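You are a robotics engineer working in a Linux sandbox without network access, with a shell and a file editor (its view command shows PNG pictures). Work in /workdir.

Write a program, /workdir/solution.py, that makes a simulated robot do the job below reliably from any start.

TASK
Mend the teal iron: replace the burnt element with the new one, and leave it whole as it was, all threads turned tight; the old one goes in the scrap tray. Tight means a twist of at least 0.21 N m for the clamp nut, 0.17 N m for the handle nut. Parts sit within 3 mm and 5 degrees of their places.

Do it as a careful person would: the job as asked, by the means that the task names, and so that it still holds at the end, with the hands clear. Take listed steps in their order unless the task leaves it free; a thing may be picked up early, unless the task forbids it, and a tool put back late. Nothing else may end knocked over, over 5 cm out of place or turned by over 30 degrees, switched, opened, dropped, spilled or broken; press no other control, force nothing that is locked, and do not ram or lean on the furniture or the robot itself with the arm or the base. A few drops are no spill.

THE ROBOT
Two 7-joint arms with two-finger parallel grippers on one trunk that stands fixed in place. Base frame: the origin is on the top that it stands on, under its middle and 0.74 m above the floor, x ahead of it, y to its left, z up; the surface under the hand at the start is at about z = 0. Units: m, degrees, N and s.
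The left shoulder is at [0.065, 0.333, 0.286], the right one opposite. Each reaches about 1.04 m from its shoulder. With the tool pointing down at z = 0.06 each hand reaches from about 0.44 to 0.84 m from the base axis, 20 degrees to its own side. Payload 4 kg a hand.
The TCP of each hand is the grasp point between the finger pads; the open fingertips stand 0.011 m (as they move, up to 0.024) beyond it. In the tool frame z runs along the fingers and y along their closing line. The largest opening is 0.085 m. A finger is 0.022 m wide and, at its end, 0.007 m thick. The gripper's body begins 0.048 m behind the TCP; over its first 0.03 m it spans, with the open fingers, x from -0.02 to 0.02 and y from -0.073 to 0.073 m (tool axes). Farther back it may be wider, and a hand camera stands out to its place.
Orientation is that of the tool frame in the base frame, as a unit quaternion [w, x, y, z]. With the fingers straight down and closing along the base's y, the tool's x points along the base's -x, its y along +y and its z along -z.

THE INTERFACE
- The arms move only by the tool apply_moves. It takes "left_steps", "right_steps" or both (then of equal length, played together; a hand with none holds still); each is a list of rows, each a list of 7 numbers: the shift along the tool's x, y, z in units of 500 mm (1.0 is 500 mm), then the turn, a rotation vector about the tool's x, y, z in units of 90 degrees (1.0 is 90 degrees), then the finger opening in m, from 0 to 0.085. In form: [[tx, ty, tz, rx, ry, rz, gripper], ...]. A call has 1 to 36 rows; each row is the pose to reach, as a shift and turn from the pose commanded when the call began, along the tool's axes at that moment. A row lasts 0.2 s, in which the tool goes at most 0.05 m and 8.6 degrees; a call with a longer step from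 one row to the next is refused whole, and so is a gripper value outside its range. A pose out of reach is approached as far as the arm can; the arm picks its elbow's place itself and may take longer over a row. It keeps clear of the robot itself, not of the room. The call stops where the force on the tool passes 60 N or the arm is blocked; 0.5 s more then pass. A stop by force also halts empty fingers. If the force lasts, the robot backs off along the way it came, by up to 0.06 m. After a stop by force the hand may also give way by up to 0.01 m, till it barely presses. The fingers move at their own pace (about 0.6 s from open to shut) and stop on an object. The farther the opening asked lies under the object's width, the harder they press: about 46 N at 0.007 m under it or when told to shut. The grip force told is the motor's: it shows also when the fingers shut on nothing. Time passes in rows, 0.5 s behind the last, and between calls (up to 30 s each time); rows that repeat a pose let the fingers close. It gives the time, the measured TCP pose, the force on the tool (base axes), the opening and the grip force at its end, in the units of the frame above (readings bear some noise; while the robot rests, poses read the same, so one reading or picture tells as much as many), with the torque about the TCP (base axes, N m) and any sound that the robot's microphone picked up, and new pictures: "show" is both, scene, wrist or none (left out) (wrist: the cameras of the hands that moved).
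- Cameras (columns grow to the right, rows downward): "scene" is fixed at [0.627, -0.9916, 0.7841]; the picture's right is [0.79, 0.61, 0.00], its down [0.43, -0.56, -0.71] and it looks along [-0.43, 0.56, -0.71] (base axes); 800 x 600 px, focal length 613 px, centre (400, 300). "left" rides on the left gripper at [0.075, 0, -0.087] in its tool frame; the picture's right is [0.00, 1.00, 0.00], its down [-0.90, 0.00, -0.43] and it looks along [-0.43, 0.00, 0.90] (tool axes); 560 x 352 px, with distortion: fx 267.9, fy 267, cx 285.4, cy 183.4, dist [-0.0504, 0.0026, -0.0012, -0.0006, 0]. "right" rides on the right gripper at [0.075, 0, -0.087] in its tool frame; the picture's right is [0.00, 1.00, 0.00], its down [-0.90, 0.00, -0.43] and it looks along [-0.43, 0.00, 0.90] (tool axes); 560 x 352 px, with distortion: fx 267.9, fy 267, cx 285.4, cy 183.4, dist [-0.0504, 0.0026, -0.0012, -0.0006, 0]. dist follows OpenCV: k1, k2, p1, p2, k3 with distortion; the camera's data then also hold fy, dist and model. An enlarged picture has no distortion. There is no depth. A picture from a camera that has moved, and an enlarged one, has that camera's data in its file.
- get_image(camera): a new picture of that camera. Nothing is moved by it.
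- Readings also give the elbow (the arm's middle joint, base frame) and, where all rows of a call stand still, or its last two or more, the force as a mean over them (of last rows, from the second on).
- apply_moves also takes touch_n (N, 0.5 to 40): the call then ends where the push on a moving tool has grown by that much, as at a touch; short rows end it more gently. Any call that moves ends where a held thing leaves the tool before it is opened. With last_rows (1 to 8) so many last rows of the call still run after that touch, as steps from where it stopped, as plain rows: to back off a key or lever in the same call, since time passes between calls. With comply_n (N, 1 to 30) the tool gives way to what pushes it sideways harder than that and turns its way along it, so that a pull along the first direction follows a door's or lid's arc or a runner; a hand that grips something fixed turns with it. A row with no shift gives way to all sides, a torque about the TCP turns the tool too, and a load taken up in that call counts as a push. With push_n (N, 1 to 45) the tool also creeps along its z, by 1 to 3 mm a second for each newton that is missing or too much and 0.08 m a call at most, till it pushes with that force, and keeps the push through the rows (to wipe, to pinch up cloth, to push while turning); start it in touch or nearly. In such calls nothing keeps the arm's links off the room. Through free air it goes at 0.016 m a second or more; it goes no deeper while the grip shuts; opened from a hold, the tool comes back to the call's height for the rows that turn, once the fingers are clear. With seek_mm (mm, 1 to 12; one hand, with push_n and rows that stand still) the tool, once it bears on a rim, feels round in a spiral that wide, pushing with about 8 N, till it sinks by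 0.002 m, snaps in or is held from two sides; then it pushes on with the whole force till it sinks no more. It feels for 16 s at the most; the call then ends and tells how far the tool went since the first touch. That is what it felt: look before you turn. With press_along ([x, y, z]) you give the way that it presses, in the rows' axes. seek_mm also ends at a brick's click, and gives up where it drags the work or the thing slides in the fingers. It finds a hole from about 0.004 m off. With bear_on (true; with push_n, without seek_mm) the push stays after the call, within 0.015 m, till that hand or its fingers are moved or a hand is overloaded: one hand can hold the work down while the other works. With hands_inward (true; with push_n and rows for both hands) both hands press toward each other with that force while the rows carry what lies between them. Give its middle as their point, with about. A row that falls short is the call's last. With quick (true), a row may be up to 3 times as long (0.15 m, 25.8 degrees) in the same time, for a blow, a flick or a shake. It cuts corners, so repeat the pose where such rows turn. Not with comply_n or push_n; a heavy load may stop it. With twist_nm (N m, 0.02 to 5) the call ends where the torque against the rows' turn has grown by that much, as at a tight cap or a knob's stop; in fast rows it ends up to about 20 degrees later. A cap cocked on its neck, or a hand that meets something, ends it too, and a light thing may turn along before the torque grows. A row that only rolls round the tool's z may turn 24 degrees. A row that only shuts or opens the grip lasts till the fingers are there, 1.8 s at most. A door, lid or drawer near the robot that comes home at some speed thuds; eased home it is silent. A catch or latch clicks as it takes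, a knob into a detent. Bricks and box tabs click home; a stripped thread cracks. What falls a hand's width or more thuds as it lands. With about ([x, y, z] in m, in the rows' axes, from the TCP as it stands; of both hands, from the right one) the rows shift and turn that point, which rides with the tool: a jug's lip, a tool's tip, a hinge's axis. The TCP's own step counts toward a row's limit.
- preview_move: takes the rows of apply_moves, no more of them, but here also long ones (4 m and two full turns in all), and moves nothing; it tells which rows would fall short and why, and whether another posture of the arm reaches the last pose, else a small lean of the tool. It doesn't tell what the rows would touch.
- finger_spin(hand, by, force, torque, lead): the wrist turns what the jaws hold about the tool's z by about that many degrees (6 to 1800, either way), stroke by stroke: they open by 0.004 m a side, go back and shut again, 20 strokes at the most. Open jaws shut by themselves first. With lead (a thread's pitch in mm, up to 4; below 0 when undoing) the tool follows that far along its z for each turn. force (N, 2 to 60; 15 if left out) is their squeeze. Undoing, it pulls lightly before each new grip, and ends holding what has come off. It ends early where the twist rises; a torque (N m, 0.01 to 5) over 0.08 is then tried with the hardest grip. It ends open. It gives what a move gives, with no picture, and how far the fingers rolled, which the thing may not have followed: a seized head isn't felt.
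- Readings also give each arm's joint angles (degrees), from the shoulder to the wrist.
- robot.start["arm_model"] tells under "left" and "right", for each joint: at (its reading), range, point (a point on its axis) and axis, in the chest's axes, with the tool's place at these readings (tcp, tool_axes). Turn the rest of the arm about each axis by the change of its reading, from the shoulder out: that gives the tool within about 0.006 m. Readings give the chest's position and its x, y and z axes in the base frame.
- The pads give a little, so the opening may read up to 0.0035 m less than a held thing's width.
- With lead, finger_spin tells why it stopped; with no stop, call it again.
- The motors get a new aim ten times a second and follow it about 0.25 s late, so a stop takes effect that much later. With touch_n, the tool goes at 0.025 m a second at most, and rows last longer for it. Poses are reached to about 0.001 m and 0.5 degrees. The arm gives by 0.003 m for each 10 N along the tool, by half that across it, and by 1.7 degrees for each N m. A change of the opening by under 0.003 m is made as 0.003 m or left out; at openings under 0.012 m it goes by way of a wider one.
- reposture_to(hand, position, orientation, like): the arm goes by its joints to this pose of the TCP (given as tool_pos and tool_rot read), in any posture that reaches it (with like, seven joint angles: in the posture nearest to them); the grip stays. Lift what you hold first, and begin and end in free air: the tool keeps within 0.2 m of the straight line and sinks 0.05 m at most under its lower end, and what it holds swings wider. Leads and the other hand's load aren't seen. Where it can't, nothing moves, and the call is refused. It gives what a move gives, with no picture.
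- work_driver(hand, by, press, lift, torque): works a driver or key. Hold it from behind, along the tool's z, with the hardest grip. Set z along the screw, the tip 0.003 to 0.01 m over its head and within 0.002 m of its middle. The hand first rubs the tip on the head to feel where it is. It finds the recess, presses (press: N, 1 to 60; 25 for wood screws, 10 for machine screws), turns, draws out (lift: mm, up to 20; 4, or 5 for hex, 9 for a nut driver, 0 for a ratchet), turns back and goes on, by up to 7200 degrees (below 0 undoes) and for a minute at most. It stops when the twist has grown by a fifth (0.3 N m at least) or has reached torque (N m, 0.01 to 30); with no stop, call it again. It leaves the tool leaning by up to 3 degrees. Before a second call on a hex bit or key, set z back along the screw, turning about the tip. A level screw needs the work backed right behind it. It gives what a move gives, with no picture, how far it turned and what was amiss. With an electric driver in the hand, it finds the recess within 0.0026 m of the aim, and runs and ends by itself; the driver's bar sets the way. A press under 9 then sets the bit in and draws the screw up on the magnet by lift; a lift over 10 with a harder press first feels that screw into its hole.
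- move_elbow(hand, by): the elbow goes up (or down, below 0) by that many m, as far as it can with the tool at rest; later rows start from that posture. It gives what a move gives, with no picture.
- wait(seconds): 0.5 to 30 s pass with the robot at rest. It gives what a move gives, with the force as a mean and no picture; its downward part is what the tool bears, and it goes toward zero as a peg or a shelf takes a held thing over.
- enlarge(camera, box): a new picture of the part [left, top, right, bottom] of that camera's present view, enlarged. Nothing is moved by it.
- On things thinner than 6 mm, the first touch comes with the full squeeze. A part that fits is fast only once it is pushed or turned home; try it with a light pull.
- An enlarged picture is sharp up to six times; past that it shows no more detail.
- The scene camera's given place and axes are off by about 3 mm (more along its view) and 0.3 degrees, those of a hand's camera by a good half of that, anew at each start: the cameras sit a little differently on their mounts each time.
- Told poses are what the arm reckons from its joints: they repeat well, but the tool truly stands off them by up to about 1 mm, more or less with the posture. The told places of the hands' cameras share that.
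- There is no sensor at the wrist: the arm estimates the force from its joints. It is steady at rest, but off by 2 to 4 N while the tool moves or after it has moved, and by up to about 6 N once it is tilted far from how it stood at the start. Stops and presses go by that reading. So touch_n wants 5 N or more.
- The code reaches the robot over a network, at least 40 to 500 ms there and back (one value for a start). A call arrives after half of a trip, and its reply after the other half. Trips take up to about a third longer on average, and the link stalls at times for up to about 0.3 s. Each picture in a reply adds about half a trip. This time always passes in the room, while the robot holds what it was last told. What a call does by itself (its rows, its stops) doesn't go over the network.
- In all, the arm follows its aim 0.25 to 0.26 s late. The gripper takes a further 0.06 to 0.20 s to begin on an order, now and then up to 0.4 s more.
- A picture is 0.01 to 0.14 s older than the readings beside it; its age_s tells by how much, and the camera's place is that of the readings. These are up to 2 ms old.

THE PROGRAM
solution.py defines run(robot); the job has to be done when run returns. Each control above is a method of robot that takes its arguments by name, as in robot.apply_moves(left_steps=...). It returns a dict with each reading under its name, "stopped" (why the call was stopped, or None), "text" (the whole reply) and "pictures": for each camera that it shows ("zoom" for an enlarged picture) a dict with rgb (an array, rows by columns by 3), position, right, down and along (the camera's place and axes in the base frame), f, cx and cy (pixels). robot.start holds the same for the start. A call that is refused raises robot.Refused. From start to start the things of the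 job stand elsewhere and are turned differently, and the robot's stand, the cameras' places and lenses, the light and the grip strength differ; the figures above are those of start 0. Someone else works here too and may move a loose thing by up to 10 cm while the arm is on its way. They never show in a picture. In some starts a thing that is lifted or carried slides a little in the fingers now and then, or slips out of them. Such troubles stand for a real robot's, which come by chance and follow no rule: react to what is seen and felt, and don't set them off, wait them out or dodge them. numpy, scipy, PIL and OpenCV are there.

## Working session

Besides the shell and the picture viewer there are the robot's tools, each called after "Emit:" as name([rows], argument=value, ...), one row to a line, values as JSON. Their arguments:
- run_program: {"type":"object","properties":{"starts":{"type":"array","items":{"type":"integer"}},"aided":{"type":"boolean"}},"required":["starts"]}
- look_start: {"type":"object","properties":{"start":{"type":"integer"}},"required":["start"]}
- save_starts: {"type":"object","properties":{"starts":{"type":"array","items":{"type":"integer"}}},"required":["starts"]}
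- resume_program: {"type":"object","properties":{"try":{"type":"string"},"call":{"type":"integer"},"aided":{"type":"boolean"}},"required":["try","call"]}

Start 0 reads:
time: 0.0
left_tool_pos: [0.3705, -0.0657, 0.3986]
left_tool_rot: [0.0, 0.0, 1.0, -0.001]
left_wrist_force: [-0.1, 0.0, 0.0]
left_ft_torque: [-0.03, 0.0, 0.01]
left_gripper_width: 0.0852
left_grasp_force: 0.1
left_joint angles: [57.3, 27.1, 11.0, 54.5, -5.1, 98.8, 131.7]
left_elbow: [0.169, 0.1708, 0.6602]
right_tool_pos: [0.0616, -0.6762, 0.3485]
right_tool_rot: [0.0, 0.0, 1.0, 0.0]
right_wrist_force: [0.0, 0.0, 0.0]
right_ft_torque: [0.0, 0.0, 0.0]
right_gripper_width: 0.0852
right_grasp_force: 0.0
right_joint angles: [-83.7, 4.6, 6.9, 94.0, -0.6, 81.4, -89.4]
right_elbow: [0.0581, -0.3649, 0.7049]
chest position: [-0.0001, 0.0, 0.2856]
chest axes: [[1.0, -0.0002, 0.0], [0.0002, 1.0, 0.0], [0.0, 0.0, 1.0]]
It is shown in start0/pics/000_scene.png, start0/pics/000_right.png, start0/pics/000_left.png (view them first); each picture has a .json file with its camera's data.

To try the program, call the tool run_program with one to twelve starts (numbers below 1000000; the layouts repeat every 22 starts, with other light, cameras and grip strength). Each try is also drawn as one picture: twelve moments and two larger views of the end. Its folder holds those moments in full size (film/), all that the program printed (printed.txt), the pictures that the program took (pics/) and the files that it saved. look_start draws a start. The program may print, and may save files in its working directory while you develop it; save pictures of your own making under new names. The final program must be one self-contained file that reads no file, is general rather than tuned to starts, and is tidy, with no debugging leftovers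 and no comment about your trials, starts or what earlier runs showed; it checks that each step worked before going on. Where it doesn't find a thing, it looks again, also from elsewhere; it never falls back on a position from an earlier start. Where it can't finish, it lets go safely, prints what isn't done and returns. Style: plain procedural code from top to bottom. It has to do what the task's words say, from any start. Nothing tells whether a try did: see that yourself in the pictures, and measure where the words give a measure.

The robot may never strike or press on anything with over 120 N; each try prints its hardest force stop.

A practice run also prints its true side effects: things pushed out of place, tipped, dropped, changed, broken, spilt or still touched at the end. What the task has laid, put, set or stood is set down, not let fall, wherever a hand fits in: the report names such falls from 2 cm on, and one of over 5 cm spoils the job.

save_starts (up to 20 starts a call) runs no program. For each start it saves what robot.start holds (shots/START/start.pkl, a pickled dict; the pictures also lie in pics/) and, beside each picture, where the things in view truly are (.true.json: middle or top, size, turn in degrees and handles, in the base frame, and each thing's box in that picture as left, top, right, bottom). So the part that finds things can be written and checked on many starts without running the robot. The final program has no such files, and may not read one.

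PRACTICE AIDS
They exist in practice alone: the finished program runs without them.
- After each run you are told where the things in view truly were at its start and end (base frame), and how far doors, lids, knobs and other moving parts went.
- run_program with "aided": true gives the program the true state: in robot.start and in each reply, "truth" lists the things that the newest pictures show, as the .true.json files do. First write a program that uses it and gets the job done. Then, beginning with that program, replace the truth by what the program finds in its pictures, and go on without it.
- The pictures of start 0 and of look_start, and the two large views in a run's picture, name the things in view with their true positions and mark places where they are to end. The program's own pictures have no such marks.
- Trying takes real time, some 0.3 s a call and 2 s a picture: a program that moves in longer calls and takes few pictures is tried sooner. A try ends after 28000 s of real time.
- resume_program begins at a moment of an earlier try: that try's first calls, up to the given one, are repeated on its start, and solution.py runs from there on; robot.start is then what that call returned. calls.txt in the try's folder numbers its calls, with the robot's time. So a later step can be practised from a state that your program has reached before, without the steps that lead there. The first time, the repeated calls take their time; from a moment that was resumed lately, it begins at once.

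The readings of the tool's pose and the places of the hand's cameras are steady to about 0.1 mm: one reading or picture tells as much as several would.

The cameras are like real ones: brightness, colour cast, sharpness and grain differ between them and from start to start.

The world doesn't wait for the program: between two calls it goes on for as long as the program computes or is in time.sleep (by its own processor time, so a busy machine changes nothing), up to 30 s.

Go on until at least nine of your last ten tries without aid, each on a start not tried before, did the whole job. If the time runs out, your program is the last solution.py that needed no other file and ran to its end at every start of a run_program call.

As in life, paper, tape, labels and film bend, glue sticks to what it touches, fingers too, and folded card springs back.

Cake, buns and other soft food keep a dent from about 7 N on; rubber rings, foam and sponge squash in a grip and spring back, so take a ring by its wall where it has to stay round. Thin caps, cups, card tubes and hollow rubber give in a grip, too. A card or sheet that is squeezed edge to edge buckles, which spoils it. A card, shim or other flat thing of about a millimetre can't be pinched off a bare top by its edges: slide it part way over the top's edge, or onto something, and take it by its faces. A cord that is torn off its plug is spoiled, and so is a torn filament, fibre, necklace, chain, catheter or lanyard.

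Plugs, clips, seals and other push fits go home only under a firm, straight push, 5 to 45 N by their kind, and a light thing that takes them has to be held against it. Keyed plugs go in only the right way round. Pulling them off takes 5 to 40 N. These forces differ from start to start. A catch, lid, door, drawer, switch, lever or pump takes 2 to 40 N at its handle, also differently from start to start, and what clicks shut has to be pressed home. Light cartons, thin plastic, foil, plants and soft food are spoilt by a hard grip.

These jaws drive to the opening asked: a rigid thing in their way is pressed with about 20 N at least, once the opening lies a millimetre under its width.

```bash
cd /workdir; ls -laR . | head -50; cat start0/pics/*.json; nproc; free -g; python3 -c "import cv2, scipy, numpy; print(cv2.__version__, scipy.__version__, numpy.__version__)"
```

```text
.:
total 16
drwxr-xr-x  4 agent agent 4096 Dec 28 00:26 .
drwxr-xr-x 22 root  root  4096 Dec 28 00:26 ..
drwxr-xr-x  2 agent agent 4096 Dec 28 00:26 pics
drwxr-xr-x  3 agent agent 4096 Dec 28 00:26 start0

./pics:
total 8
drwxr-xr-x 2 agent agent 4096 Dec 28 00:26 .
drwxr-xr-x 4 agent agent 4096 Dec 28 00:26 ..

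./start0:
total 12
drwxr-xr-x 3 agent agent 4096 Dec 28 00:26 .
drwxr-xr-x 4 agent agent 4096 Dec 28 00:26 ..
drwxr-xr-x 2 agent agent 4096 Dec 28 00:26 pics

./start0/pics:
total 1284
drwxr-xr-x 2 agent agent   4096 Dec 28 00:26 .
drwxr-xr-x 3 agent agent   4096 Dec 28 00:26 ..
-rw-r--r-- 1 agent agent    277 Jan  1  1970 000_left.json
-rw-r--r-- 1 agent agent 281162 Jan  1  1970 000_left.png
-rw-r--r-- 1 agent agent    279 Jan  1  1970 000_right.json
-rw-r--r-- 1 agent agent 293098 Jan  1  1970 000_right.png
-rw-r--r-- 1 agent agent    196 Jan  1  1970 000_scene.json
-rw-r--r-- 1 agent agent 713138 Jan  1  1970 000_scene.png
{"position": [0.2954, -0.0656, 0.4847], "right": [0.0005, 1.0, -0.0022], "down": [0.9028, 0.0004, 0.4301], "along": [0.4301, -0.0022, -0.9028], "f": 267.9, "cx": 285.4, "cy": 183.4, "fy": 267.0, "dist": [-0.0504, 0.0026, -0.0012, -0.0006, 0], "model": "radial", "age_s": 0.018}{"position": [-0.0141, -0.6753, 0.4368], "right": [0.0009, 1.0, -0.0013], "down": [0.9029, -0.0002, 0.4297], "along": [0.4297, -0.0016, -0.9029], "f": 267.9, "cx": 285.4, "cy": 183.4, "fy": 267.0, "dist": [-0.0504, 0.0026, -0.0012, -0.0006, 0], "model": "radial", "age_s": 0.029}{"position": [0.627, -0.9916, 0.7841], "right": [0.7909, 0.612, 0.0], "down": [0.4315, -0.5577, -0.7091], "along": [-0.4339, 0.5608, -0.7052], "f": 612.6, "cx": 400.0, "cy": 300.0, "age_s": 0.073}2
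               total        used        free      shared  buff/cache   available
Mem:               3           0           3           0           0           3
Swap:              0           0           0
4.12.0 1.16.1 2.3.5
```

View /workdir/start0/pics/000_scene.png

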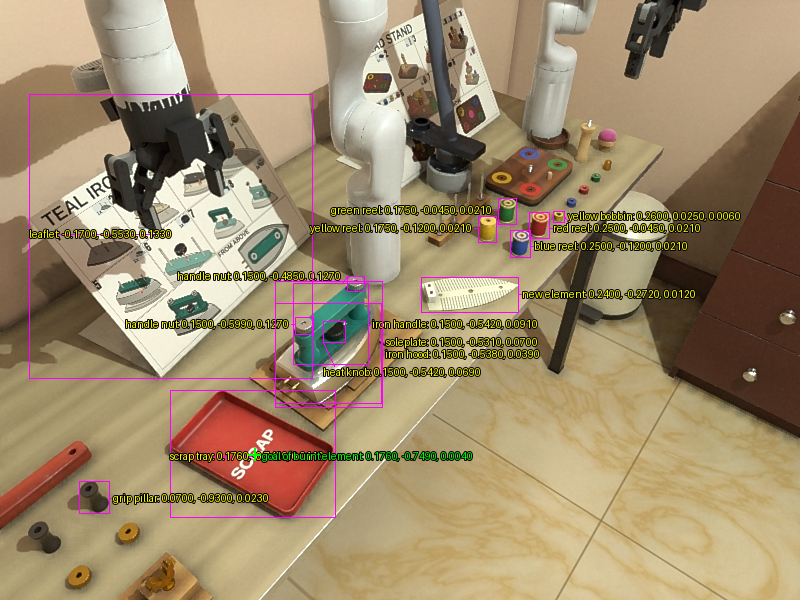

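View /workdir/start0/pics/000_left.png

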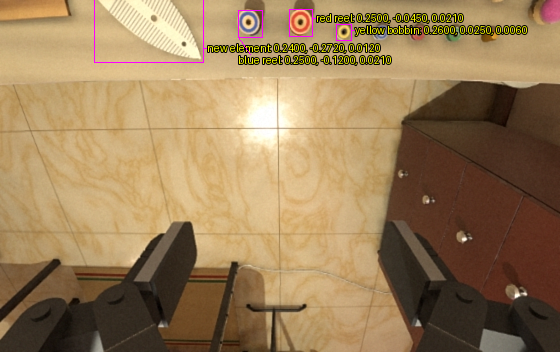

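View /workdir/start0/pics/000_right.png

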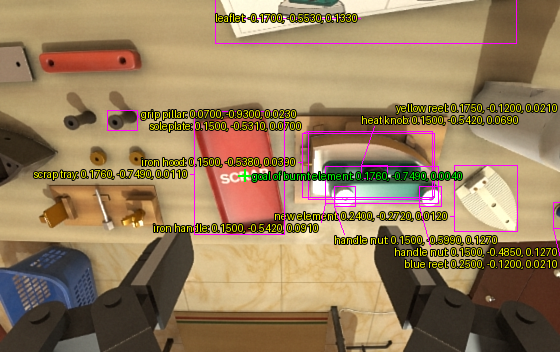

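Emit:
save_starts(starts=[0,1,2,3,4,5,6,7,8,9,10,11,12,13,14,15,16,17,18,19])

```text
shots/0: start.pkl, pics/000_scene.true.json, pics/000_right.true.json, pics/000_left.true.json
shots/1: start.pkl, pics/000_scene.true.json, pics/000_right.true.json, pics/000_left.true.json
shots/2: start.pkl, pics/000_scene.true.json, pics/000_right.true.json, pics/000_left.true.json
shots/3: start.pkl, pics/000_scene.true.json, pics/000_right.true.json, pics/000_left.true.json
shots/4: start.pkl, pics/000_scene.true.json, pics/000_right.true.json, pics/000_left.true.json
shots/5: start.pkl, pics/000_scene.true.json, pics/000_right.true.json, pics/000_left.true.json
shots/6: start.pkl, pics/000_scene.true.json, pics/000_right.true.json, pics/000_left.true.json
shots/7: start.pkl, pics/000_scene.true.json, pics/000_right.true.json, pics/000_left.true.json
shots/8: start.pkl, pics/000_scene.true.json, pics/000_right.true.json, pics/000_left.true.json
shots/9: start.pkl, pics/000_scene.true.json, pics/000_right.true.json, pics/000_left.true.json
shots/10: start.pkl, pics/000_scene.true.json, pics/000_right.true.json, pics/000_left.true.json
shots/11: start.pkl, pics/000_scene.true.json, pics/000_right.true.json, pics/000_left.true.json
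shots/12: start.pkl, pics/000_scene.true.json, pics/000_right.true.json, pics/000_left.true.json
shots/13: start.pkl, pics/000_scene.true.json, pics/000_right.true.json, pics/000_left.true.json
shots/14: start.pkl, pics/000_scene.true.json, pics/000_right.true.json, pics/000_left.true.json
shots/15: start.pkl, pics/000_scene.true.json, pics/000_right.true.json, pics/000_left.true.json
shots/16: start.pkl, pics/000_scene.true.json, pics/000_right.true.json, pics/000_left.true.json
shots/17: start.pkl, pics/000_scene.true.json, pics/000_right.true.json, pics/000_left.true.json
shots/18: start.pkl, pics/000_scene.true.json, pics/000_right.true.json, pics/000_left.true.json
shots/19: start.pkl, pics/000_scene.true.json, pics/000_right.true.json, pics/000_left.true.json
```

Emit:
save_starts(starts=[20,21])

```text
shots/20: start.pkl, pics/000_scene.true.json, pics/000_right.true.json, pics/000_left.true.json
shots/21: start.pkl, pics/000_scene.true.json, pics/000_right.true.json, pics/000_left.true.json
```

```bash
cd /workdir; cat shots/0/pics/000_scene.true.json; echo; python3 -c "
import pickle
s=pickle.load(open('shots/0/start.pkl','rb'))
for k,v in s.items():
    if k=='pictures':
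        for c,p in v.items(): print(c,{a:(b if a!='rgb' else b.shape) for a,b in p.items()})
    else: print(k,':',v)
"
```

```text
{"time_s": 0.0, "things": [{"name": "new element", "centre": [0.24, -0.272, 0.012], "size": [0.175, 0.081, 0.023], "yaw": 48.0, "tilt": 0, "foot_top_z": [0.0, 0.023], "box": [421, 277, 518, 312]}, {"name": "iron hood", "centre": [0.15, -0.538, 0.039], "size": [0.22, 0.109, 0.046], "yaw": 90.0, "tilt": 0, "foot_top_z": [0.016, 0.062], "box": [275, 303, 381, 403]}, {"name": "iron handle", "centre": [0.15, -0.542, 0.091], "size": [0.148, 0.029, 0.058], "yaw": 90.0, "tilt": 0, "foot_top_z": [0.062, 0.12], "box": [293, 283, 368, 364]}, {"name": "heat knob", "centre": [0.15, -0.542, 0.069], "size": [0.036, 0.036, 0.014], "yaw": 90.0, "tilt": 0, "foot_top_z": [0.062, 0.076], "box": [323, 321, 345, 342]}, {"name": "handle nut", "centre": [0.15, -0.599, 0.127], "size": [0.025, 0.025, 0.014], "yaw": 90.0, "tilt": 0, "foot_top_z": [0.12, 0.134], "box": [295, 317, 313, 334]}, {"name": "handle nut", "centre": [0.15, -0.485, 0.127], "size": [0.025, 0.025, 0.014], "yaw": 90.0, "tilt": 0, "foot_top_z": [0.12, 0.134], "box": [347, 276, 364, 291]}, {"name": "scrap tray", "top": [0.176, -0.749, 0.004], "size": [0.109, 0.209], "yaw": 99.0}, {"name": "soleplate", "centre": [0.15, -0.531, 0.07], "size": [0.209, 0.112, 0.124], "yaw": 90.0, "tilt": 0, "foot_top_z": [0.008, 0.132], "box": [275, 281, 382, 407]}, {"name": "scrap tray", "centre": [0.176, -0.749, 0.011], "size": [0.115, 0.215, 0.022], "yaw": 99.0, "tilt": 0, "foot_top_z": [0.0, 0.022], "box": [170, 390, 335, 517]}, {"name": "leaflet", "centre": [-0.17, -0.553, 0.133], "size": [0.42, 0.193, 0.265], "yaw": 99.0, "tilt": 0, "foot_top_z": [0.0, 0.265], "box": [29, 94, 312, 378]}, {"name": "red reel", "centre":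 [0.25, -0.045, 0.021], "size": [0.032, 0.032, 0.042], "yaw": -90.0, "tilt": 0, "foot_top_z": [0.0, 0.042], "box": [529, 212, 549, 238]}, {"name": "blue reel", "centre": [0.25, -0.12, 0.021], "size": [0.032, 0.032, 0.042], "yaw": -90.0, "tilt": 0, "foot_top_z": [0.0, 0.042], "box": [510, 230, 530, 257]}, {"name": "grip pillar", "centre": [0.07, -0.93, 0.023], "size": [0.022, 0.022, 0.045], "yaw": -90.0, "tilt": 0, "foot_top_z": [0.0, 0.045], "box": [79, 481, 109, 513]}, {"name": "yellow bobbin", "centre": [0.26, 0.025, 0.006], "size": [0.021, 0.021, 0.012], "yaw": -90.0, "tilt": 0, "foot_top_z": [0.0, 0.012], "box": [553, 211, 564, 222]}, {"name": "green reel", "centre": [0.175, -0.045, 0.021], "size": [0.032, 0.032, 0.042], "yaw": -90.0, "tilt": 0, "foot_top_z": [0.0, 0.042], "box": [498, 198, 516, 224]}, {"name": "yellow reel", "centre": [0.175, -0.12, 0.021], "size": [0.032, 0.032, 0.042], "yaw": -90.0, "tilt": 0, "foot_top_z": [0.0, 0.042], "box": [478, 216, 496, 242]}]}
stopped : None
text : time: 0.0
left_tool_pos: [0.3705, -0.0657, 0.3986]
left_tool_rot: [0.0, 0.0, 1.0, -0.001]
left_wrist_force: [-0.1, 0.0, 0.0]
left_ft_torque: [-0.03, 0.0, 0.01]
left_gripper_width: 0.0852
left_grasp_force: 0.1
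left_joint angles: [57.3, 27.1, 11.0, 54.5, -5.1, 98.8, 131.7]
left_elbow: [0.169, 0.1708, 0.6602]
right_tool_pos: [0.0616, -0.6762, 0.3485]
right_tool_rot: [0.0, 0.0, 1.0, 0.0]
right_wrist_force: [0.0, 0.0, 0.0]
right_ft_torque: [0.0, 0.0, 0.0]
right_gripper_width: 0.0852
right_grasp_force: 0.0
right_joint angles: [-83.7, 4.6, 6.9, 94.0, -0.6, 81.4, -89.4]
right_elbow: [0.0581, -0.3649, 0.7049]
chest position: [-0.0001, 0.0, 0.2856]
chest axes: [[1.0, -0.0002, 0.0], [0.0002, 1.0, 0.0], [0.0, 0.0, 1.0]]
time : 0.0
left_tool_pos : [0.3705, -0.0657, 0.3986]
left_tool_rot : [0.0, 0.0, 1.0, -0.001]
left_wrist_force : [-0.1, 0.0, 0.0]
left_ft_torque : [-0.03, 0.0, 0.01]
left_gripper_width : 0.0852
left_grasp_force : 0.1
left_joint angles : [57.3, 27.1, 11.0, 54.5, -5.1, 98.8, 131.7]
left_elbow : [0.169, 0.1708, 0.6602]
right_tool_pos : [0.0616, -0.6762, 0.3485]
right_tool_rot : [0.0, 0.0, 1.0, 0.0]
right_wrist_force : [0.0, 0.0, 0.0]
right_ft_torque : [0.0, 0.0, 0.0]
right_gripper_width : 0.0852
right_grasp_force : 0.0
right_joint angles : [-83.7, 4.6, 6.9, 94.0, -0.6, 81.4, -89.4]
right_elbow : [0.0581, -0.3649, 0.7049]
chest position : [-0.0001, 0.0, 0.2856]
chest axes : [[1.0, -0.0002, 0.0], [0.0002, 1.0, 0.0], [0.0, 0.0, 1.0]]
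scene {'position': array([ 0.627 , -0.9916,  0.7841]), 'right': array([0.7909, 0.612 , 0.    ]), 'down': array([ 0.4315, -0.5577, -0.7091]), 'along': array([-0.4339,  0.5608, -0.7052]), 'f': 612.6, 'cx': 400.0, 'cy': 300.0, 'age_s': 0.073, 'rgb': (600, 800, 3)}
right {'position': array([-0.0141, -0.6753,  0.4368]), 'right': array([ 9.0e-04,  1.0e+00, -1.3e-03]), 'down': array([ 9.029e-01, -2.000e-04,  4.297e-01]), 'along': array([ 0.4297, -0.0016, -0.9029]), 'f': 267.9, 'cx': 285.4, 'cy': 183.4, 'fy': 267.0, 'dist': array([-0.0504,  0.0026, -0.0012, -0.0006,  0.    ]), 'model': 'radial', 'age_s': 0.029, 'rgb': (352, 560, 3)}
left {'position': array([ 0.2954, -0.0656,  0.4847]), 'right': array([ 5.0e-04,  1.0e+00, -2.2e-03]), 'down': array([9.028e-01, 4.000e-04, 4.301e-01]), 'along': array([ 0.4301, -0.0022, -0.9028]), 'f': 267.9, 'cx': 285.4, 'cy': 183.4, 'fy': 267.0, 'dist': array([-0.0504,  0.0026, -0.0012, -0.0006,  0.    ]), 'model': 'radial', 'age_s': 0.018, 'rgb': (352, 560, 3)}
arm_model : {'left': {'at': [57.31, 27.07, 10.99, 54.45, -5.07, 98.82, 131.74], 'range': [[-175.0, 175.0], [-126.0, 126.0], [-175.0, 175.0], [2.0, 145.0], [-175.0, 175.0], [-117.0, 117.0], [-175.0, 175.0]], 'point': [[0.06, 0.33, -0.1283], [0.0645, 0.3329, 0.0], [0.1216, 0.2558, 0.1874], [0.1686, 0.1709, 0.3741], [0.301, 0.0129, 0.4057], [0.3705, -0.0653, 0.4221], [0.3705, -0.0656, 0.2546]], 'axis': [[0.0, 0.0, -1.0], [0.8416, 0.5401, 0.0], [0.2458, -0.383, 0.8904], [0.7345, 0.6731, 0.0868], [0.6576, -0.7374, 0.1542], [0.7464, 0.6655, -0.0005], [0.0003, -0.0011, -1.0]], 'slides': [False, False, False, False, False, False, False], 'tcp': [0.3705, -0.0658, 0.1126], 'tool_axes': [[-1.0, 0.0003, -0.0003], [0.0003, 1.0, -0.0011], [0.0003, -0.0011, -1.0]]}, 'right': {'at': [-83.66, 4.65, 6.91, 93.99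, -0.56, 81.38, -89.4], 'range': [[-175.0, 175.0], [-126.0, 126.0], [-175.0, 175.0], [2.0, 145.0], [-175.0, 175.0], [-117.0, 117.0], [-175.0, 175.0]], 'point': [[0.06, -0.33, -0.1283], [0.0547, -0.3306, 0.0], [0.0502, -0.3482, 0.2097], [0.0585, -0.3652, 0.4194], [0.0626, -0.5714, 0.3881], [0.0616, -0.6761, 0.3723], [0.0617, -0.6762, 0.2048]], 'axis': [[0.0, 0.0, 1.0], [0.9939, 0.1105, 0.0], [-0.0089, 0.0805, -0.9967], [0.9999, -0.0096, -0.0097], [0.0109, 0.9887, 0.1496], [0.9999, -0.011, -0.0001], [0.0001, 0.0003, 1.0]], 'slides': [False, False, False, False, False, False, False], 'tcp': [0.0617, -0.6762, 0.0628], 'tool_axes': [[-1.0, 0.0006, 0.0001], [0.0006, 1.0, -0.0003], [-0.0001, -0.0003, -1.0]]}}
```

```bash
cd /workdir; python3 -c "
import pickle,json,glob
for i in range(22):
    s=pickle.load(open(f'shots/{i}/start.pkl','rb'))
    print(i,s['left_tool_pos'],s['right_tool_pos'],s['right_tool_rot'],s['chest position'],s['pictures']['scene']['position'])
"; python3 -c "
from PIL import Image
for k in range(2):
  W=Image.new('RGB',(2000,1125))
  for j in range(12):
    i=k*12+j
    if i>21: break
    W.paste(Image.open(f'shots/{i}/pics/000_scene.png').resize((500,375)),((j%4)*500,(j//4)*375))
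  W.save(f'pics/scenes{k}.png')
"
```

```text
0 [0.3705, -0.0657, 0.3986] [0.0616, -0.6762, 0.3485] [0.0, 0.0, 1.0, 0.0] [-0.0001, 0.0, 0.2856] [ 0.627  -0.9916  0.7841]
1 [0.542, -0.0363, 0.3116] [0.4189, -0.4653, 0.3838] [-0.001, 0.001, 1.0, 0.001] [-0.0004, -0.0005, 0.2859] [0.4343 0.7502 0.8941]
2 [0.5425, -0.0363, 0.2982] [0.4279, -0.5664, 0.3339] [0.0, 0.0, 1.0, 0.0] [0.0, -0.0, 0.2859] [ 0.6168 -0.3411  1.3925]
3 [0.4604, -0.01, 0.3622] [0.4443, -0.5095, 0.3353] [0.0, -0.001, 1.0, 0.0] [0.0001, 0.0001, 0.2858] [ 1.1944 -0.2247  0.7557]
4 [0.3705, -0.0666, 0.3982] [0.3633, -0.5107, 0.3318] [0.0, 0.0, 1.0, 0.0] [-0.0004, -0.0005, 0.2858] [ 1.244  -0.1879  0.706 ]
5 [0.4599, -0.0011, 0.3827] [0.3766, -0.5014, 0.3202] [0.0, 0.0, 1.0, 0.0] [-0.0003, -0.0005, 0.2858] [ 1.1885 -0.4323  0.7206]
6 [0.4573, -0.0489, 0.3985] [0.065, -0.8028, 0.2918] [0.0, 0.0, 1.0, 0.0] [-0.0, -0.0002, 0.2858] [ 0.8648 -1.2076  1.042 ]
7 [0.4597, -0.0227, 0.3928] [0.4686, -0.523, 0.325] [0.0, -0.001, 1.0, -0.001] [-0.0001, -0.0, 0.2859] [ 1.102  -0.0964  0.7733]
8 [0.4589, -0.026, 0.3987] [0.3989, -0.4298, 0.3781] [0.0, 0.002, 1.0, -0.002] [0.0001, 0.0002, 0.2857] [-0.1096 -0.0372  0.8056]
9 [0.4569, -0.0528, 0.3981] [0.3691, -0.5479, 0.3481] [0.001, 0.0, 1.0, 0.001] [-0.0001, -0.0002, 0.2858] [-0.1158 -0.0535  0.8123]
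10 [0.4533, -0.0782, 0.3428] [0.0618, -0.6763, 0.3148] [0.0, 0.0, 1.0, 0.0] [-0.0002, -0.0, 0.2859] [ 0.5158 -0.0211  0.9673]
11 [0.456, -0.059, 0.3984] [0.3829, -0.4971, 0.3844] [0.001, -0.002, 1.0, 0.0] [-0.0005, -0.0005, 0.2858] [0.4357 0.4331 0.6712]
12 [0.4543, -0.0665, 0.3981] [0.4455, -0.5035, 0.3374] [0.001, 0.0, 1.0, -0.001] [-0.0, 0.0, 0.2859] [ 0.5769 -0.2876  1.3426]
13 [0.5437, -0.0164, 0.2903] [0.0617, -0.6762, 0.3731] [0.0, 0.001, 1.0, 0.001] [-0.0001, 0.0001, 0.2859] [ 0.8831 -0.9467  0.7237]
14 [0.5423, -0.0406, 0.3216] [0.4102, -0.4526, 0.3454] [0.002, 0.0, 1.0, -0.001] [-0.0, -0.0001, 0.2857] [ 0.9747 -0.3961  0.9076]
15 [0.5431, -0.0253, 0.3056] [0.0614, -0.6768, 0.3473] [-0.001, 0.0, 1.0, -0.001] [0.0001, -0.0, 0.2859] [ 1.0112 -1.053   1.0852]
16 [0.4551, -0.0637, 0.3746] [0.061, -0.6769, 0.3094] [-0.001, 0.0, 1.0, 0.0] [-0.0001, -0.0, 0.2859] [ 0.7034 -1.1154  0.7211]
17 [0.4531, -0.0814, 0.2899] [0.0642, -0.8015, 0.2975] [0.0, 0.0, 1.0, 0.0] [-0.0, 0.0, 0.2857] [0.9686 0.2767 0.8905]
18 [0.4529, -0.078, 0.3626] [0.3752, -0.5025, 0.396] [0.0, 0.0, 1.0, 0.0] [0.0, -0.0001, 0.2858] [0.5822 0.8738 0.4892]
19 [0.4588, -0.0263, 0.3981] [0.4135, -0.6293, 0.3172] [0.0, 0.0, 1.0, 0.0] [-0.0, 0.0, 0.2859] [0.5878 0.6394 0.8847]
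20 [0.4535, -0.076, 0.3787] [0.4217, -0.4644, 0.3768] [-0.001, 0.002, 1.0, -0.001] [0.0, -0.0, 0.2858] [ 0.7733 -0.8885  0.3749]
21 [0.46, -0.013, 0.3985] [0.4106, -0.4734, 0.3869] [0.001, -0.001, 1.0, 0.0] [-0.0005, -0.0004, 0.2859] [ 1.4851 -0.3351  0.9281]
```

View /workdir/pics/scenes0.png

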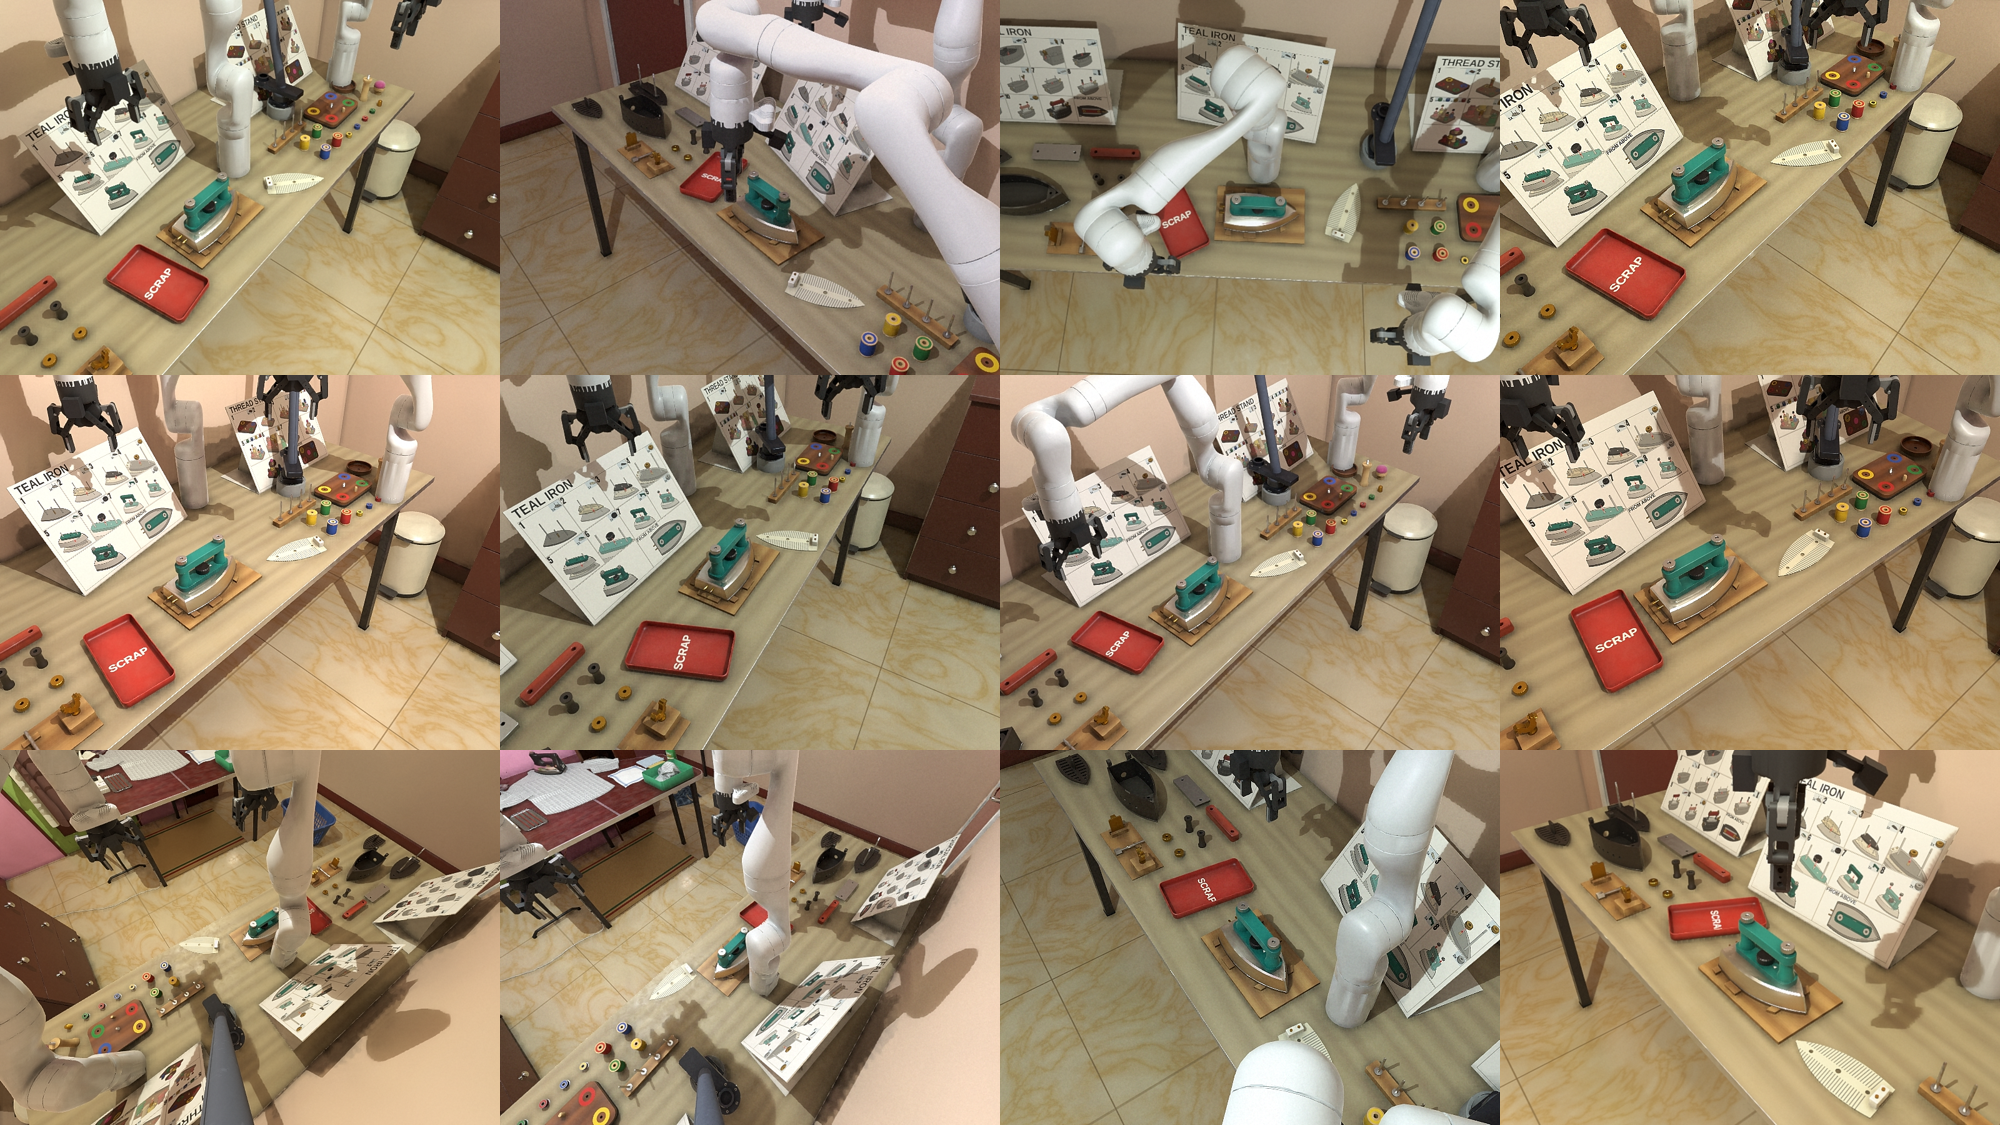

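View /workdir/pics/scenes1.png

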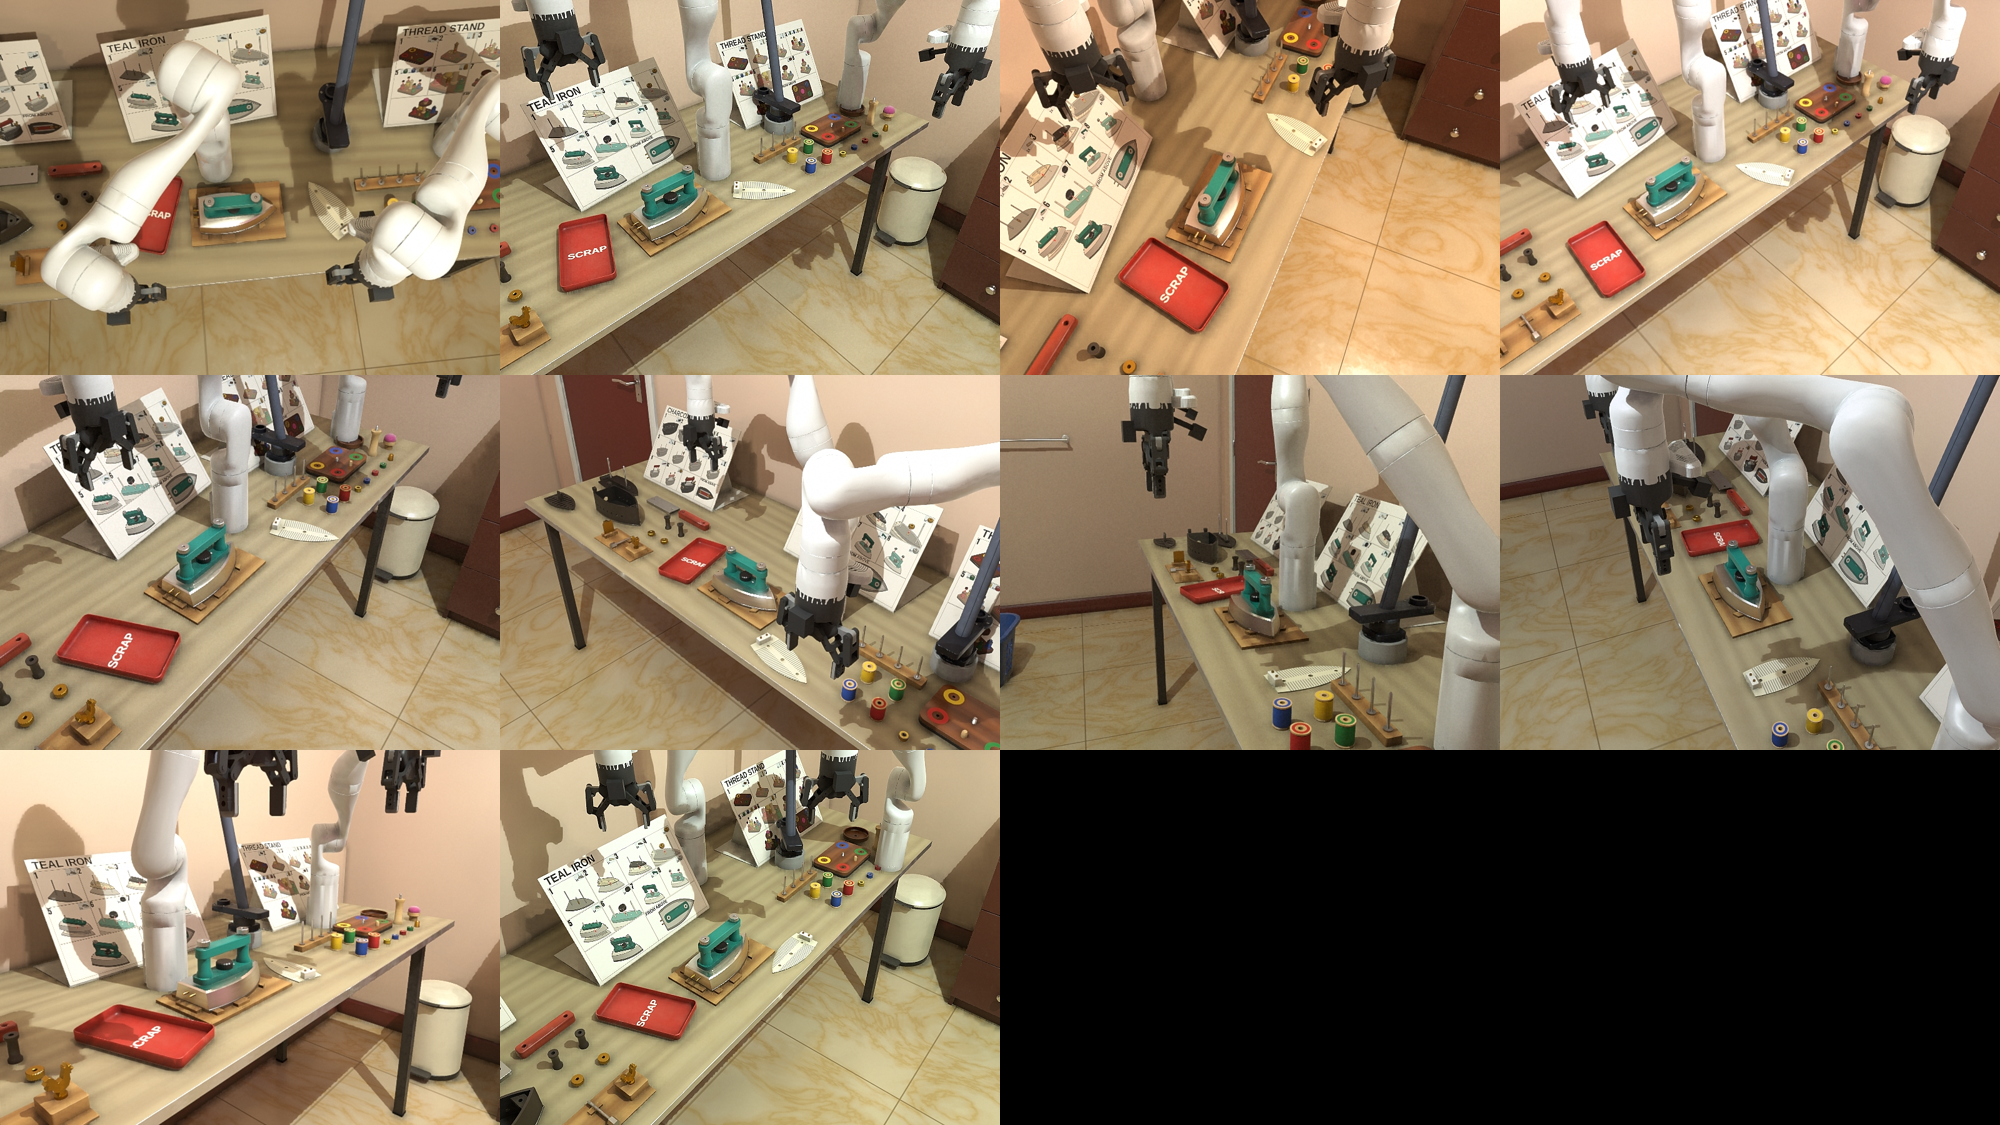

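```bash
cd /workdir; python3 -c "
import pickle,json,glob
for i in range(22):
    T={}
    for c in ['scene','left','right']:
        for t in json.load(open(f'shots/{i}/pics/000_{c}.true.json'))['things']:
            if 'centre' in t: T[(t['name'],tuple(t['centre']))]=t
    print(i, ' | '.join(f\"{t['name']} {t['centre'][:2]} {t['yaw']:.0f}\" for t in T.values() if t['name'] in ('new element','soleplate','scrap tray','leaflet')))
    print('     ',[t['name'] for t in T.values() if t['name'] not in ('new element','soleplate','scrap tray','leaflet','iron hood','iron handle','heat knob','handle nut')], [t['size'] for t in T.values() if t['name'] in ('new element','soleplate','scrap tray')])
"
```

```text
0 new element [0.24, -0.272] 48 | soleplate [0.15, -0.531] 90 | scrap tray [0.176, -0.749] 99 | leaflet [-0.17, -0.553] 99
      ['red reel', 'blue reel', 'grip pillar', 'yellow bobbin', 'green reel', 'yellow reel'] [[0.175, 0.081, 0.023], [0.209, 0.112, 0.124], [0.115, 0.215, 0.022]]
1 new element [0.339, -0.054] 162 | leaflet [0.336, -0.554] 121 | soleplate [0.481, -0.27] 135 | scrap tray [0.657, -0.467] 159
      ['blue reel', 'reel pin', 'yellow reel'] [[0.175, 0.081, 0.023], [0.209, 0.112, 0.124], [0.115, 0.215, 0.022]]
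2 new element [0.178, -0.091] 160 | scrap tray [0.223, -0.569] 119 | soleplate [0.2, -0.331] 90
      ['cockerel latch', 'blue reel', 'red reel', 'hinge pin', 'yellow reel'] [[0.175, 0.081, 0.023], [0.115, 0.215, 0.022], [0.209, 0.112, 0.124]]
3 new element [0.363, -0.026] -77 | leaflet [0.383, -0.53] 144 | soleplate [0.481, -0.269] 135 | scrap tray [0.682, -0.426] 145
      ['blue reel', 'reel pin', 'grip pillar', 'yellow reel', 'wooden grip', 'reel pin'] [[0.175, 0.081, 0.023], [0.209, 0.112, 0.124], [0.115, 0.215, 0.022]]
4 new element [0.348, -0.031] -67 | leaflet [0.277, -0.542] 147 | soleplate [0.481, -0.27] 135
      ['reel pin', 'reel pin', 'blue reel', 'yellow reel', 'reel pin'] [[0.175, 0.081, 0.023], [0.209, 0.112, 0.124]]
5 new element [0.403, -0.09] -117 | leaflet [0.352, -0.528] 133 | soleplate [0.481, -0.27] 135 | scrap tray [0.691, -0.436] 155
      ['blue reel', 'reel pin', 'yellow reel'] [[0.175, 0.081, 0.023], [0.209, 0.112, 0.124], [0.115, 0.215, 0.022]]
6 new element [0.214, -0.284] -112 | scrap tray [0.079, -0.77] 102 | soleplate [0.15, -0.53] 90
      ['grip pillar', 'brass nut', 'cockerel latch', 'wooden grip', 'grip pillar', 'brass nut', 'hinge pin'] [[0.175, 0.081, 0.023], [0.115, 0.215, 0.022], [0.209, 0.112, 0.124]]
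7 new element [0.352, -0.055] -35 | leaflet [0.303, -0.512] 146 | scrap tray [0.631, -0.418] 129 | soleplate [0.481, -0.269] 135
      ['grip pillar', 'wooden grip', 'brass nut', 'blue reel', 'reel pin', 'grip pillar'] [[0.175, 0.081, 0.023], [0.115, 0.215, 0.022], [0.209, 0.112, 0.124]]
8 new element [0.317, -0.077] 52 | soleplate [0.2, -0.331] 90
      ['blue reel', 'red reel'] [[0.175, 0.081, 0.023], [0.209, 0.112, 0.124]]
9 new element [0.311, -0.116] 81 | scrap tray [0.215, -0.552] 85 | soleplate [0.2, -0.331] 90
      ['cockerel latch', 'brass nut', 'blue reel', 'hinge pin', 'grip pillar'] [[0.175, 0.081, 0.023], [0.115, 0.215, 0.022], [0.209, 0.112, 0.124]]
10 new element [0.198, -0.267] 83 | scrap tray [0.142, -0.782] 82 | soleplate [0.15, -0.531] 90 | leaflet [-0.168, -0.426] 78
      ['blue reel', 'grip pillar', 'brass nut', 'cockerel latch', 'wooden grip', 'yellow reel'] [[0.175, 0.081, 0.023], [0.115, 0.215, 0.022], [0.209, 0.112, 0.124]]
11 new element [0.353, -0.085] -38 | leaflet [0.343, -0.556] 139 | soleplate [0.481, -0.27] 135 | scrap tray [0.619, -0.47] 107
      ['reel pin'] [[0.175, 0.081, 0.023], [0.209, 0.112, 0.124], [0.115, 0.215, 0.022]]
12 new element [0.206, -0.036] -150 | scrap tray [0.178, -0.506] 73
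      ['cockerel latch', 'hinge pin'] [[0.175, 0.081, 0.023], [0.115, 0.215, 0.022]]
13 new element [0.226, -0.286] 46 | scrap tray [0.117, -0.762] 68 | soleplate [0.15, -0.531] 90 | leaflet [-0.156, -0.515] 99
      ['red reel', 'yellow bobbin', 'blue reel', 'grip pillar'] [[0.175, 0.081, 0.023], [0.115, 0.215, 0.022], [0.209, 0.112, 0.124]]
14 new element [0.344, -0.023] -153 | leaflet [0.354, -0.567] 146 | soleplate [0.481, -0.269] 135 | scrap tray [0.629, -0.43] 126
      ['reel pin'] [[0.175, 0.081, 0.023], [0.209, 0.112, 0.124], [0.115, 0.215, 0.022]]
15 new element [0.233, -0.271] -151 | soleplate [0.15, -0.531] 90 | leaflet [-0.177, -0.546] 100 | scrap tray [0.193, -0.788] 86
      ['red reel', 'grip pillar', 'yellow bobbin', 'blue reel', 'brass nut', 'cockerel latch'] [[0.175, 0.081, 0.023], [0.209, 0.112, 0.124], [0.115, 0.215, 0.022]]
16 new element [0.243, -0.248] 17 | soleplate [0.15, -0.531] 90 | scrap tray [0.152, -0.799] 112 | leaflet [-0.185, -0.421] 97
      ['grip pillar', 'brass nut', 'red reel', 'blue reel', 'cockerel latch', 'wooden grip'] [[0.175, 0.081, 0.023], [0.209, 0.112, 0.124], [0.115, 0.215, 0.022]]
17 new element [0.269, -0.297] 79 | scrap tray [0.146, -0.774] 105
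      ['grip pillar', 'brass nut', 'cockerel latch', 'wooden grip', 'grip pillar', 'red reel', 'blue reel', 'brass nut'] [[0.175, 0.081, 0.023], [0.115, 0.215, 0.022]]
18 new element [0.185, 0.045] -177 | scrap tray [0.225, -0.49] 104
      ['cockerel latch', 'hinge pin', 'brass nut'] [[0.175, 0.081, 0.023], [0.115, 0.215, 0.022]]
19 new element [0.212, -0.02] -180 | scrap tray [0.162, -0.549] 85
      ['cockerel latch', 'hinge pin', 'draught damper', 'brass nut', 'brass nut', 'grip pillar', 'grip pillar', 'blue reel'] [[0.175, 0.081, 0.023], [0.115, 0.215, 0.022]]
20 new element [0.205, -0.082] 166 | scrap tray [0.221, -0.511] 106
      ['cockerel latch', 'blue reel'] [[0.175, 0.081, 0.023], [0.115, 0.215, 0.022]]
21 new element [0.468, -0.088] -43 | leaflet [0.308, -0.506] 135 | soleplate [0.481, -0.27] 135 | scrap tray [0.629, -0.468] 154
      ['blue reel', 'reel pin'] [[0.175, 0.081, 0.023], [0.209, 0.112, 0.124], [0.115, 0.215, 0.022]]
```

```bash
cd /workdir; cat > solution.py <<'E'
def run(robot):
    for box in ([10,160,330,460],[10,190,170,330],[130,160,300,310],[40,300,200,450],[150,250,330,400],[220,260,420,430],[410,240,540,320]):
        r=robot.enlarge(camera='scene',box=box)
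        print(r['text']); print({k:(v if k!='rgb' else v.shape) for k,v in r['pictures']['zoom'].items()})
    print(r.keys())
    print([m for m in dir(robot) if not m.startswith('_')])
E
```

```text
(no output)
```

Emit:
run_program(starts=[4], aided=true)

```text
start 4: the program ran to its end; ended at 3 s after 7 calls; force stops 0; side effects: none; picture: runs/003_start4/film.png
truly, at the start (base frame, m): new element middle [0.348, -0.031, 0.012], turned -67.0 degrees; iron hood middle [0.486, -0.275, 0.039], turned 135.0 degrees; iron handle middle [0.489, -0.278, 0.091], turned 135.0 degrees; heat knob middle [0.489, -0.278, 0.069], turned 135.0 degrees; handle nut middle [0.529, -0.318, 0.127], turned 135.0 degrees; handle nut middle [0.449, -0.238, 0.127], turned 135.0 degrees; scrap tray top [0.703, -0.429, 0.004], turned 126.0 degrees; leaflet middle [0.277, -0.542, 0.133], turned 147.0 degrees; reel pin middle [0.205, -0.057, 0.044], turned -45.0 degrees; soleplate middle [0.481, -0.27, 0.07], turned 135.0 degrees; reel pin middle [0.169, -0.022, 0.044], turned -45.0 degrees; blue reel middle [0.261, 0.091, 0.021], turned -45.0 degrees; yellow reel middle [0.208, 0.038, 0.021], turned -45.0 degrees; reel pin middle [0.134, 0.014, 0.044], turned -45.0 degrees
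truly, at the end (base frame, m): new element middle [0.348, -0.031, 0.012], turned -67.0 degrees; iron hood middle [0.486, -0.275, 0.039], turned 135.0 degrees; iron handle middle [0.489, -0.278, 0.091], turned 135.0 degrees; heat knob middle [0.489, -0.278, 0.069], turned 135.0 degrees; handle nut middle [0.529, -0.318, 0.127], turned 135.0 degrees; handle nut middle [0.449, -0.238, 0.127], turned 135.0 degrees; scrap tray top [0.703, -0.429, 0.004], turned 126.0 degrees; leaflet middle [0.277, -0.542, 0.133], turned 147.0 degrees; reel pin middle [0.205, -0.057, 0.044], turned -45.0 degrees; soleplate middle [0.481, -0.27, 0.07], turned 135.0 degrees; reel pin middle [0.169, -0.022, 0.044], turned -45.0 degrees; blue reel middle [0.261, 0.091, 0.021], turned -45.0 degrees; yellow reel middle [0.208, 0.038, 0.021], turned -45.0 degrees; reel pin middle [0.134, 0.014, 0.044], turned -45.0 degrees
2.00 times; it has an f, cx and cy of its own
{'position': array([ 1.244 , -0.1879,  0.706 ]), 'right': array([0.0369, 0.9993, 0.    ]), 'down': array([ 0.6365, -0.0235, -0.7709]), 'along': array([-0.7704,  0.0284, -0.637 ]), 'f': 1286.7, 'cx': 800.0, 'cy': 280.0, 'age_s': 0.086, 'rgb': (600, 800, 3)}
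4.29 times; it has an f, cx and cy of its own
{'position': array([ 1.244 , -0.1879,  0.706 ]), 'right': array([0.0369, 0.9993, 0.    ]), 'down': array([ 0.6365, -0.0235, -0.7709]), 'along': array([-0.7704,  0.0284, -0.637 ]), 'f': 2757.1, 'cx': 1714.3, 'cy': 471.4, 'age_s': 0.084, 'rgb': (600, 800, 3)}
4.00 times; it has an f, cx and cy of its own
{'position': array([ 1.244 , -0.1879,  0.706 ]), 'right': array([0.0369, 0.9993, 0.    ]), 'down': array([ 0.6365, -0.0235, -0.7709]), 'along': array([-0.7704,  0.0284, -0.637 ]), 'f': 2573.3, 'cx': 1140.0, 'cy': 560.0, 'age_s': 0.083, 'rgb': (600, 800, 3)}
4.00 times; it has an f, cx and cy of its own
{'position': array([ 1.244 , -0.1879,  0.706 ]), 'right': array([0.0369, 0.9993, 0.    ]), 'down': array([ 0.6365, -0.0235, -0.7709]), 'along': array([-0.7704,  0.0284, -0.637 ]), 'f': 2573.3, 'cx': 1520.0, 'cy': 0.0, 'age_s': 0.081, 'rgb': (600, 800, 3)}
4.00 times; it has an f, cx and cy of its own
{'position': array([ 1.244 , -0.1879,  0.706 ]), 'right': array([0.0369, 0.9993, 0.    ]), 'down': array([ 0.6365, -0.0235, -0.7709]), 'along': array([-0.7704,  0.0284, -0.637 ]), 'f': 2573.3, 'cx': 1040.0, 'cy': 200.0, 'age_s': 0.08, 'rgb': (600, 800, 3)}
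3.53 times; it has an f, cx and cy of its own
{'position': array([ 1.244 , -0.1879,  0.706 ]), 'right': array([0.0369, 0.9993, 0.    ]), 'down': array([ 0.6365, -0.0235, -0.7709]), 'along': array([-0.7704,  0.0284, -0.637 ]), 'f': 2270.6, 'cx': 682.4, 'cy': 141.2, 'age_s': 0.102, 'rgb': (600, 800, 3)}
6.15 times; it has an f, cx and cy of its own
{'position': array([ 1.244 , -0.1879,  0.706 ]), 'right': array([0.0369, 0.9993, 0.    ]), 'down': array([ 0.6365, -0.0235, -0.7709]), 'along': array([-0.7704,  0.0284, -0.637 ]), 'f': 3958.9, 'cx': -61.5, 'cy': 423.1, 'age_s': 0.1, 'rgb': (600, 800, 3)}
dict_keys(['stopped', 'text', '6.15 times; it has an f, cx and cy of its own', 'truth', 'pictures'])
['Refused', 'start']
```

```bash
cd /workdir; ls -R runs/003_start4 | head -60; cat runs/003_start4/calls.txt
```

```text
runs/003_start4:
calls.txt
film
film.png
pics
printed.txt
solution.py

runs/003_start4/film:
00_0s.png
01_0s.png
02_0s.png
03_0s.png
04_0s.png
05_0s.png
06_3s.png
07_3s.png
08_3s.png
09_3s.png
10_3s.png
11_3s.png

runs/003_start4/pics:
000_left.json
000_left.png
000_right.json
000_right.png
000_scene.json
000_scene.png
001_zoom.json
001_zoom.png
002_zoom.json
002_zoom.png
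003_zoom.json
003_zoom.png
004_zoom.json
004_zoom.png
005_zoom.json
005_zoom.png
006_zoom.json
006_zoom.png
007_zoom.json
007_zoom.png
1 0.2 s enlarge
2 0.6 s enlarge
3 1.0 s enlarge
4 1.4 s enlarge
5 1.8 s enlarge
6 2.2 s enlarge
7 2.6 s enlarge
```

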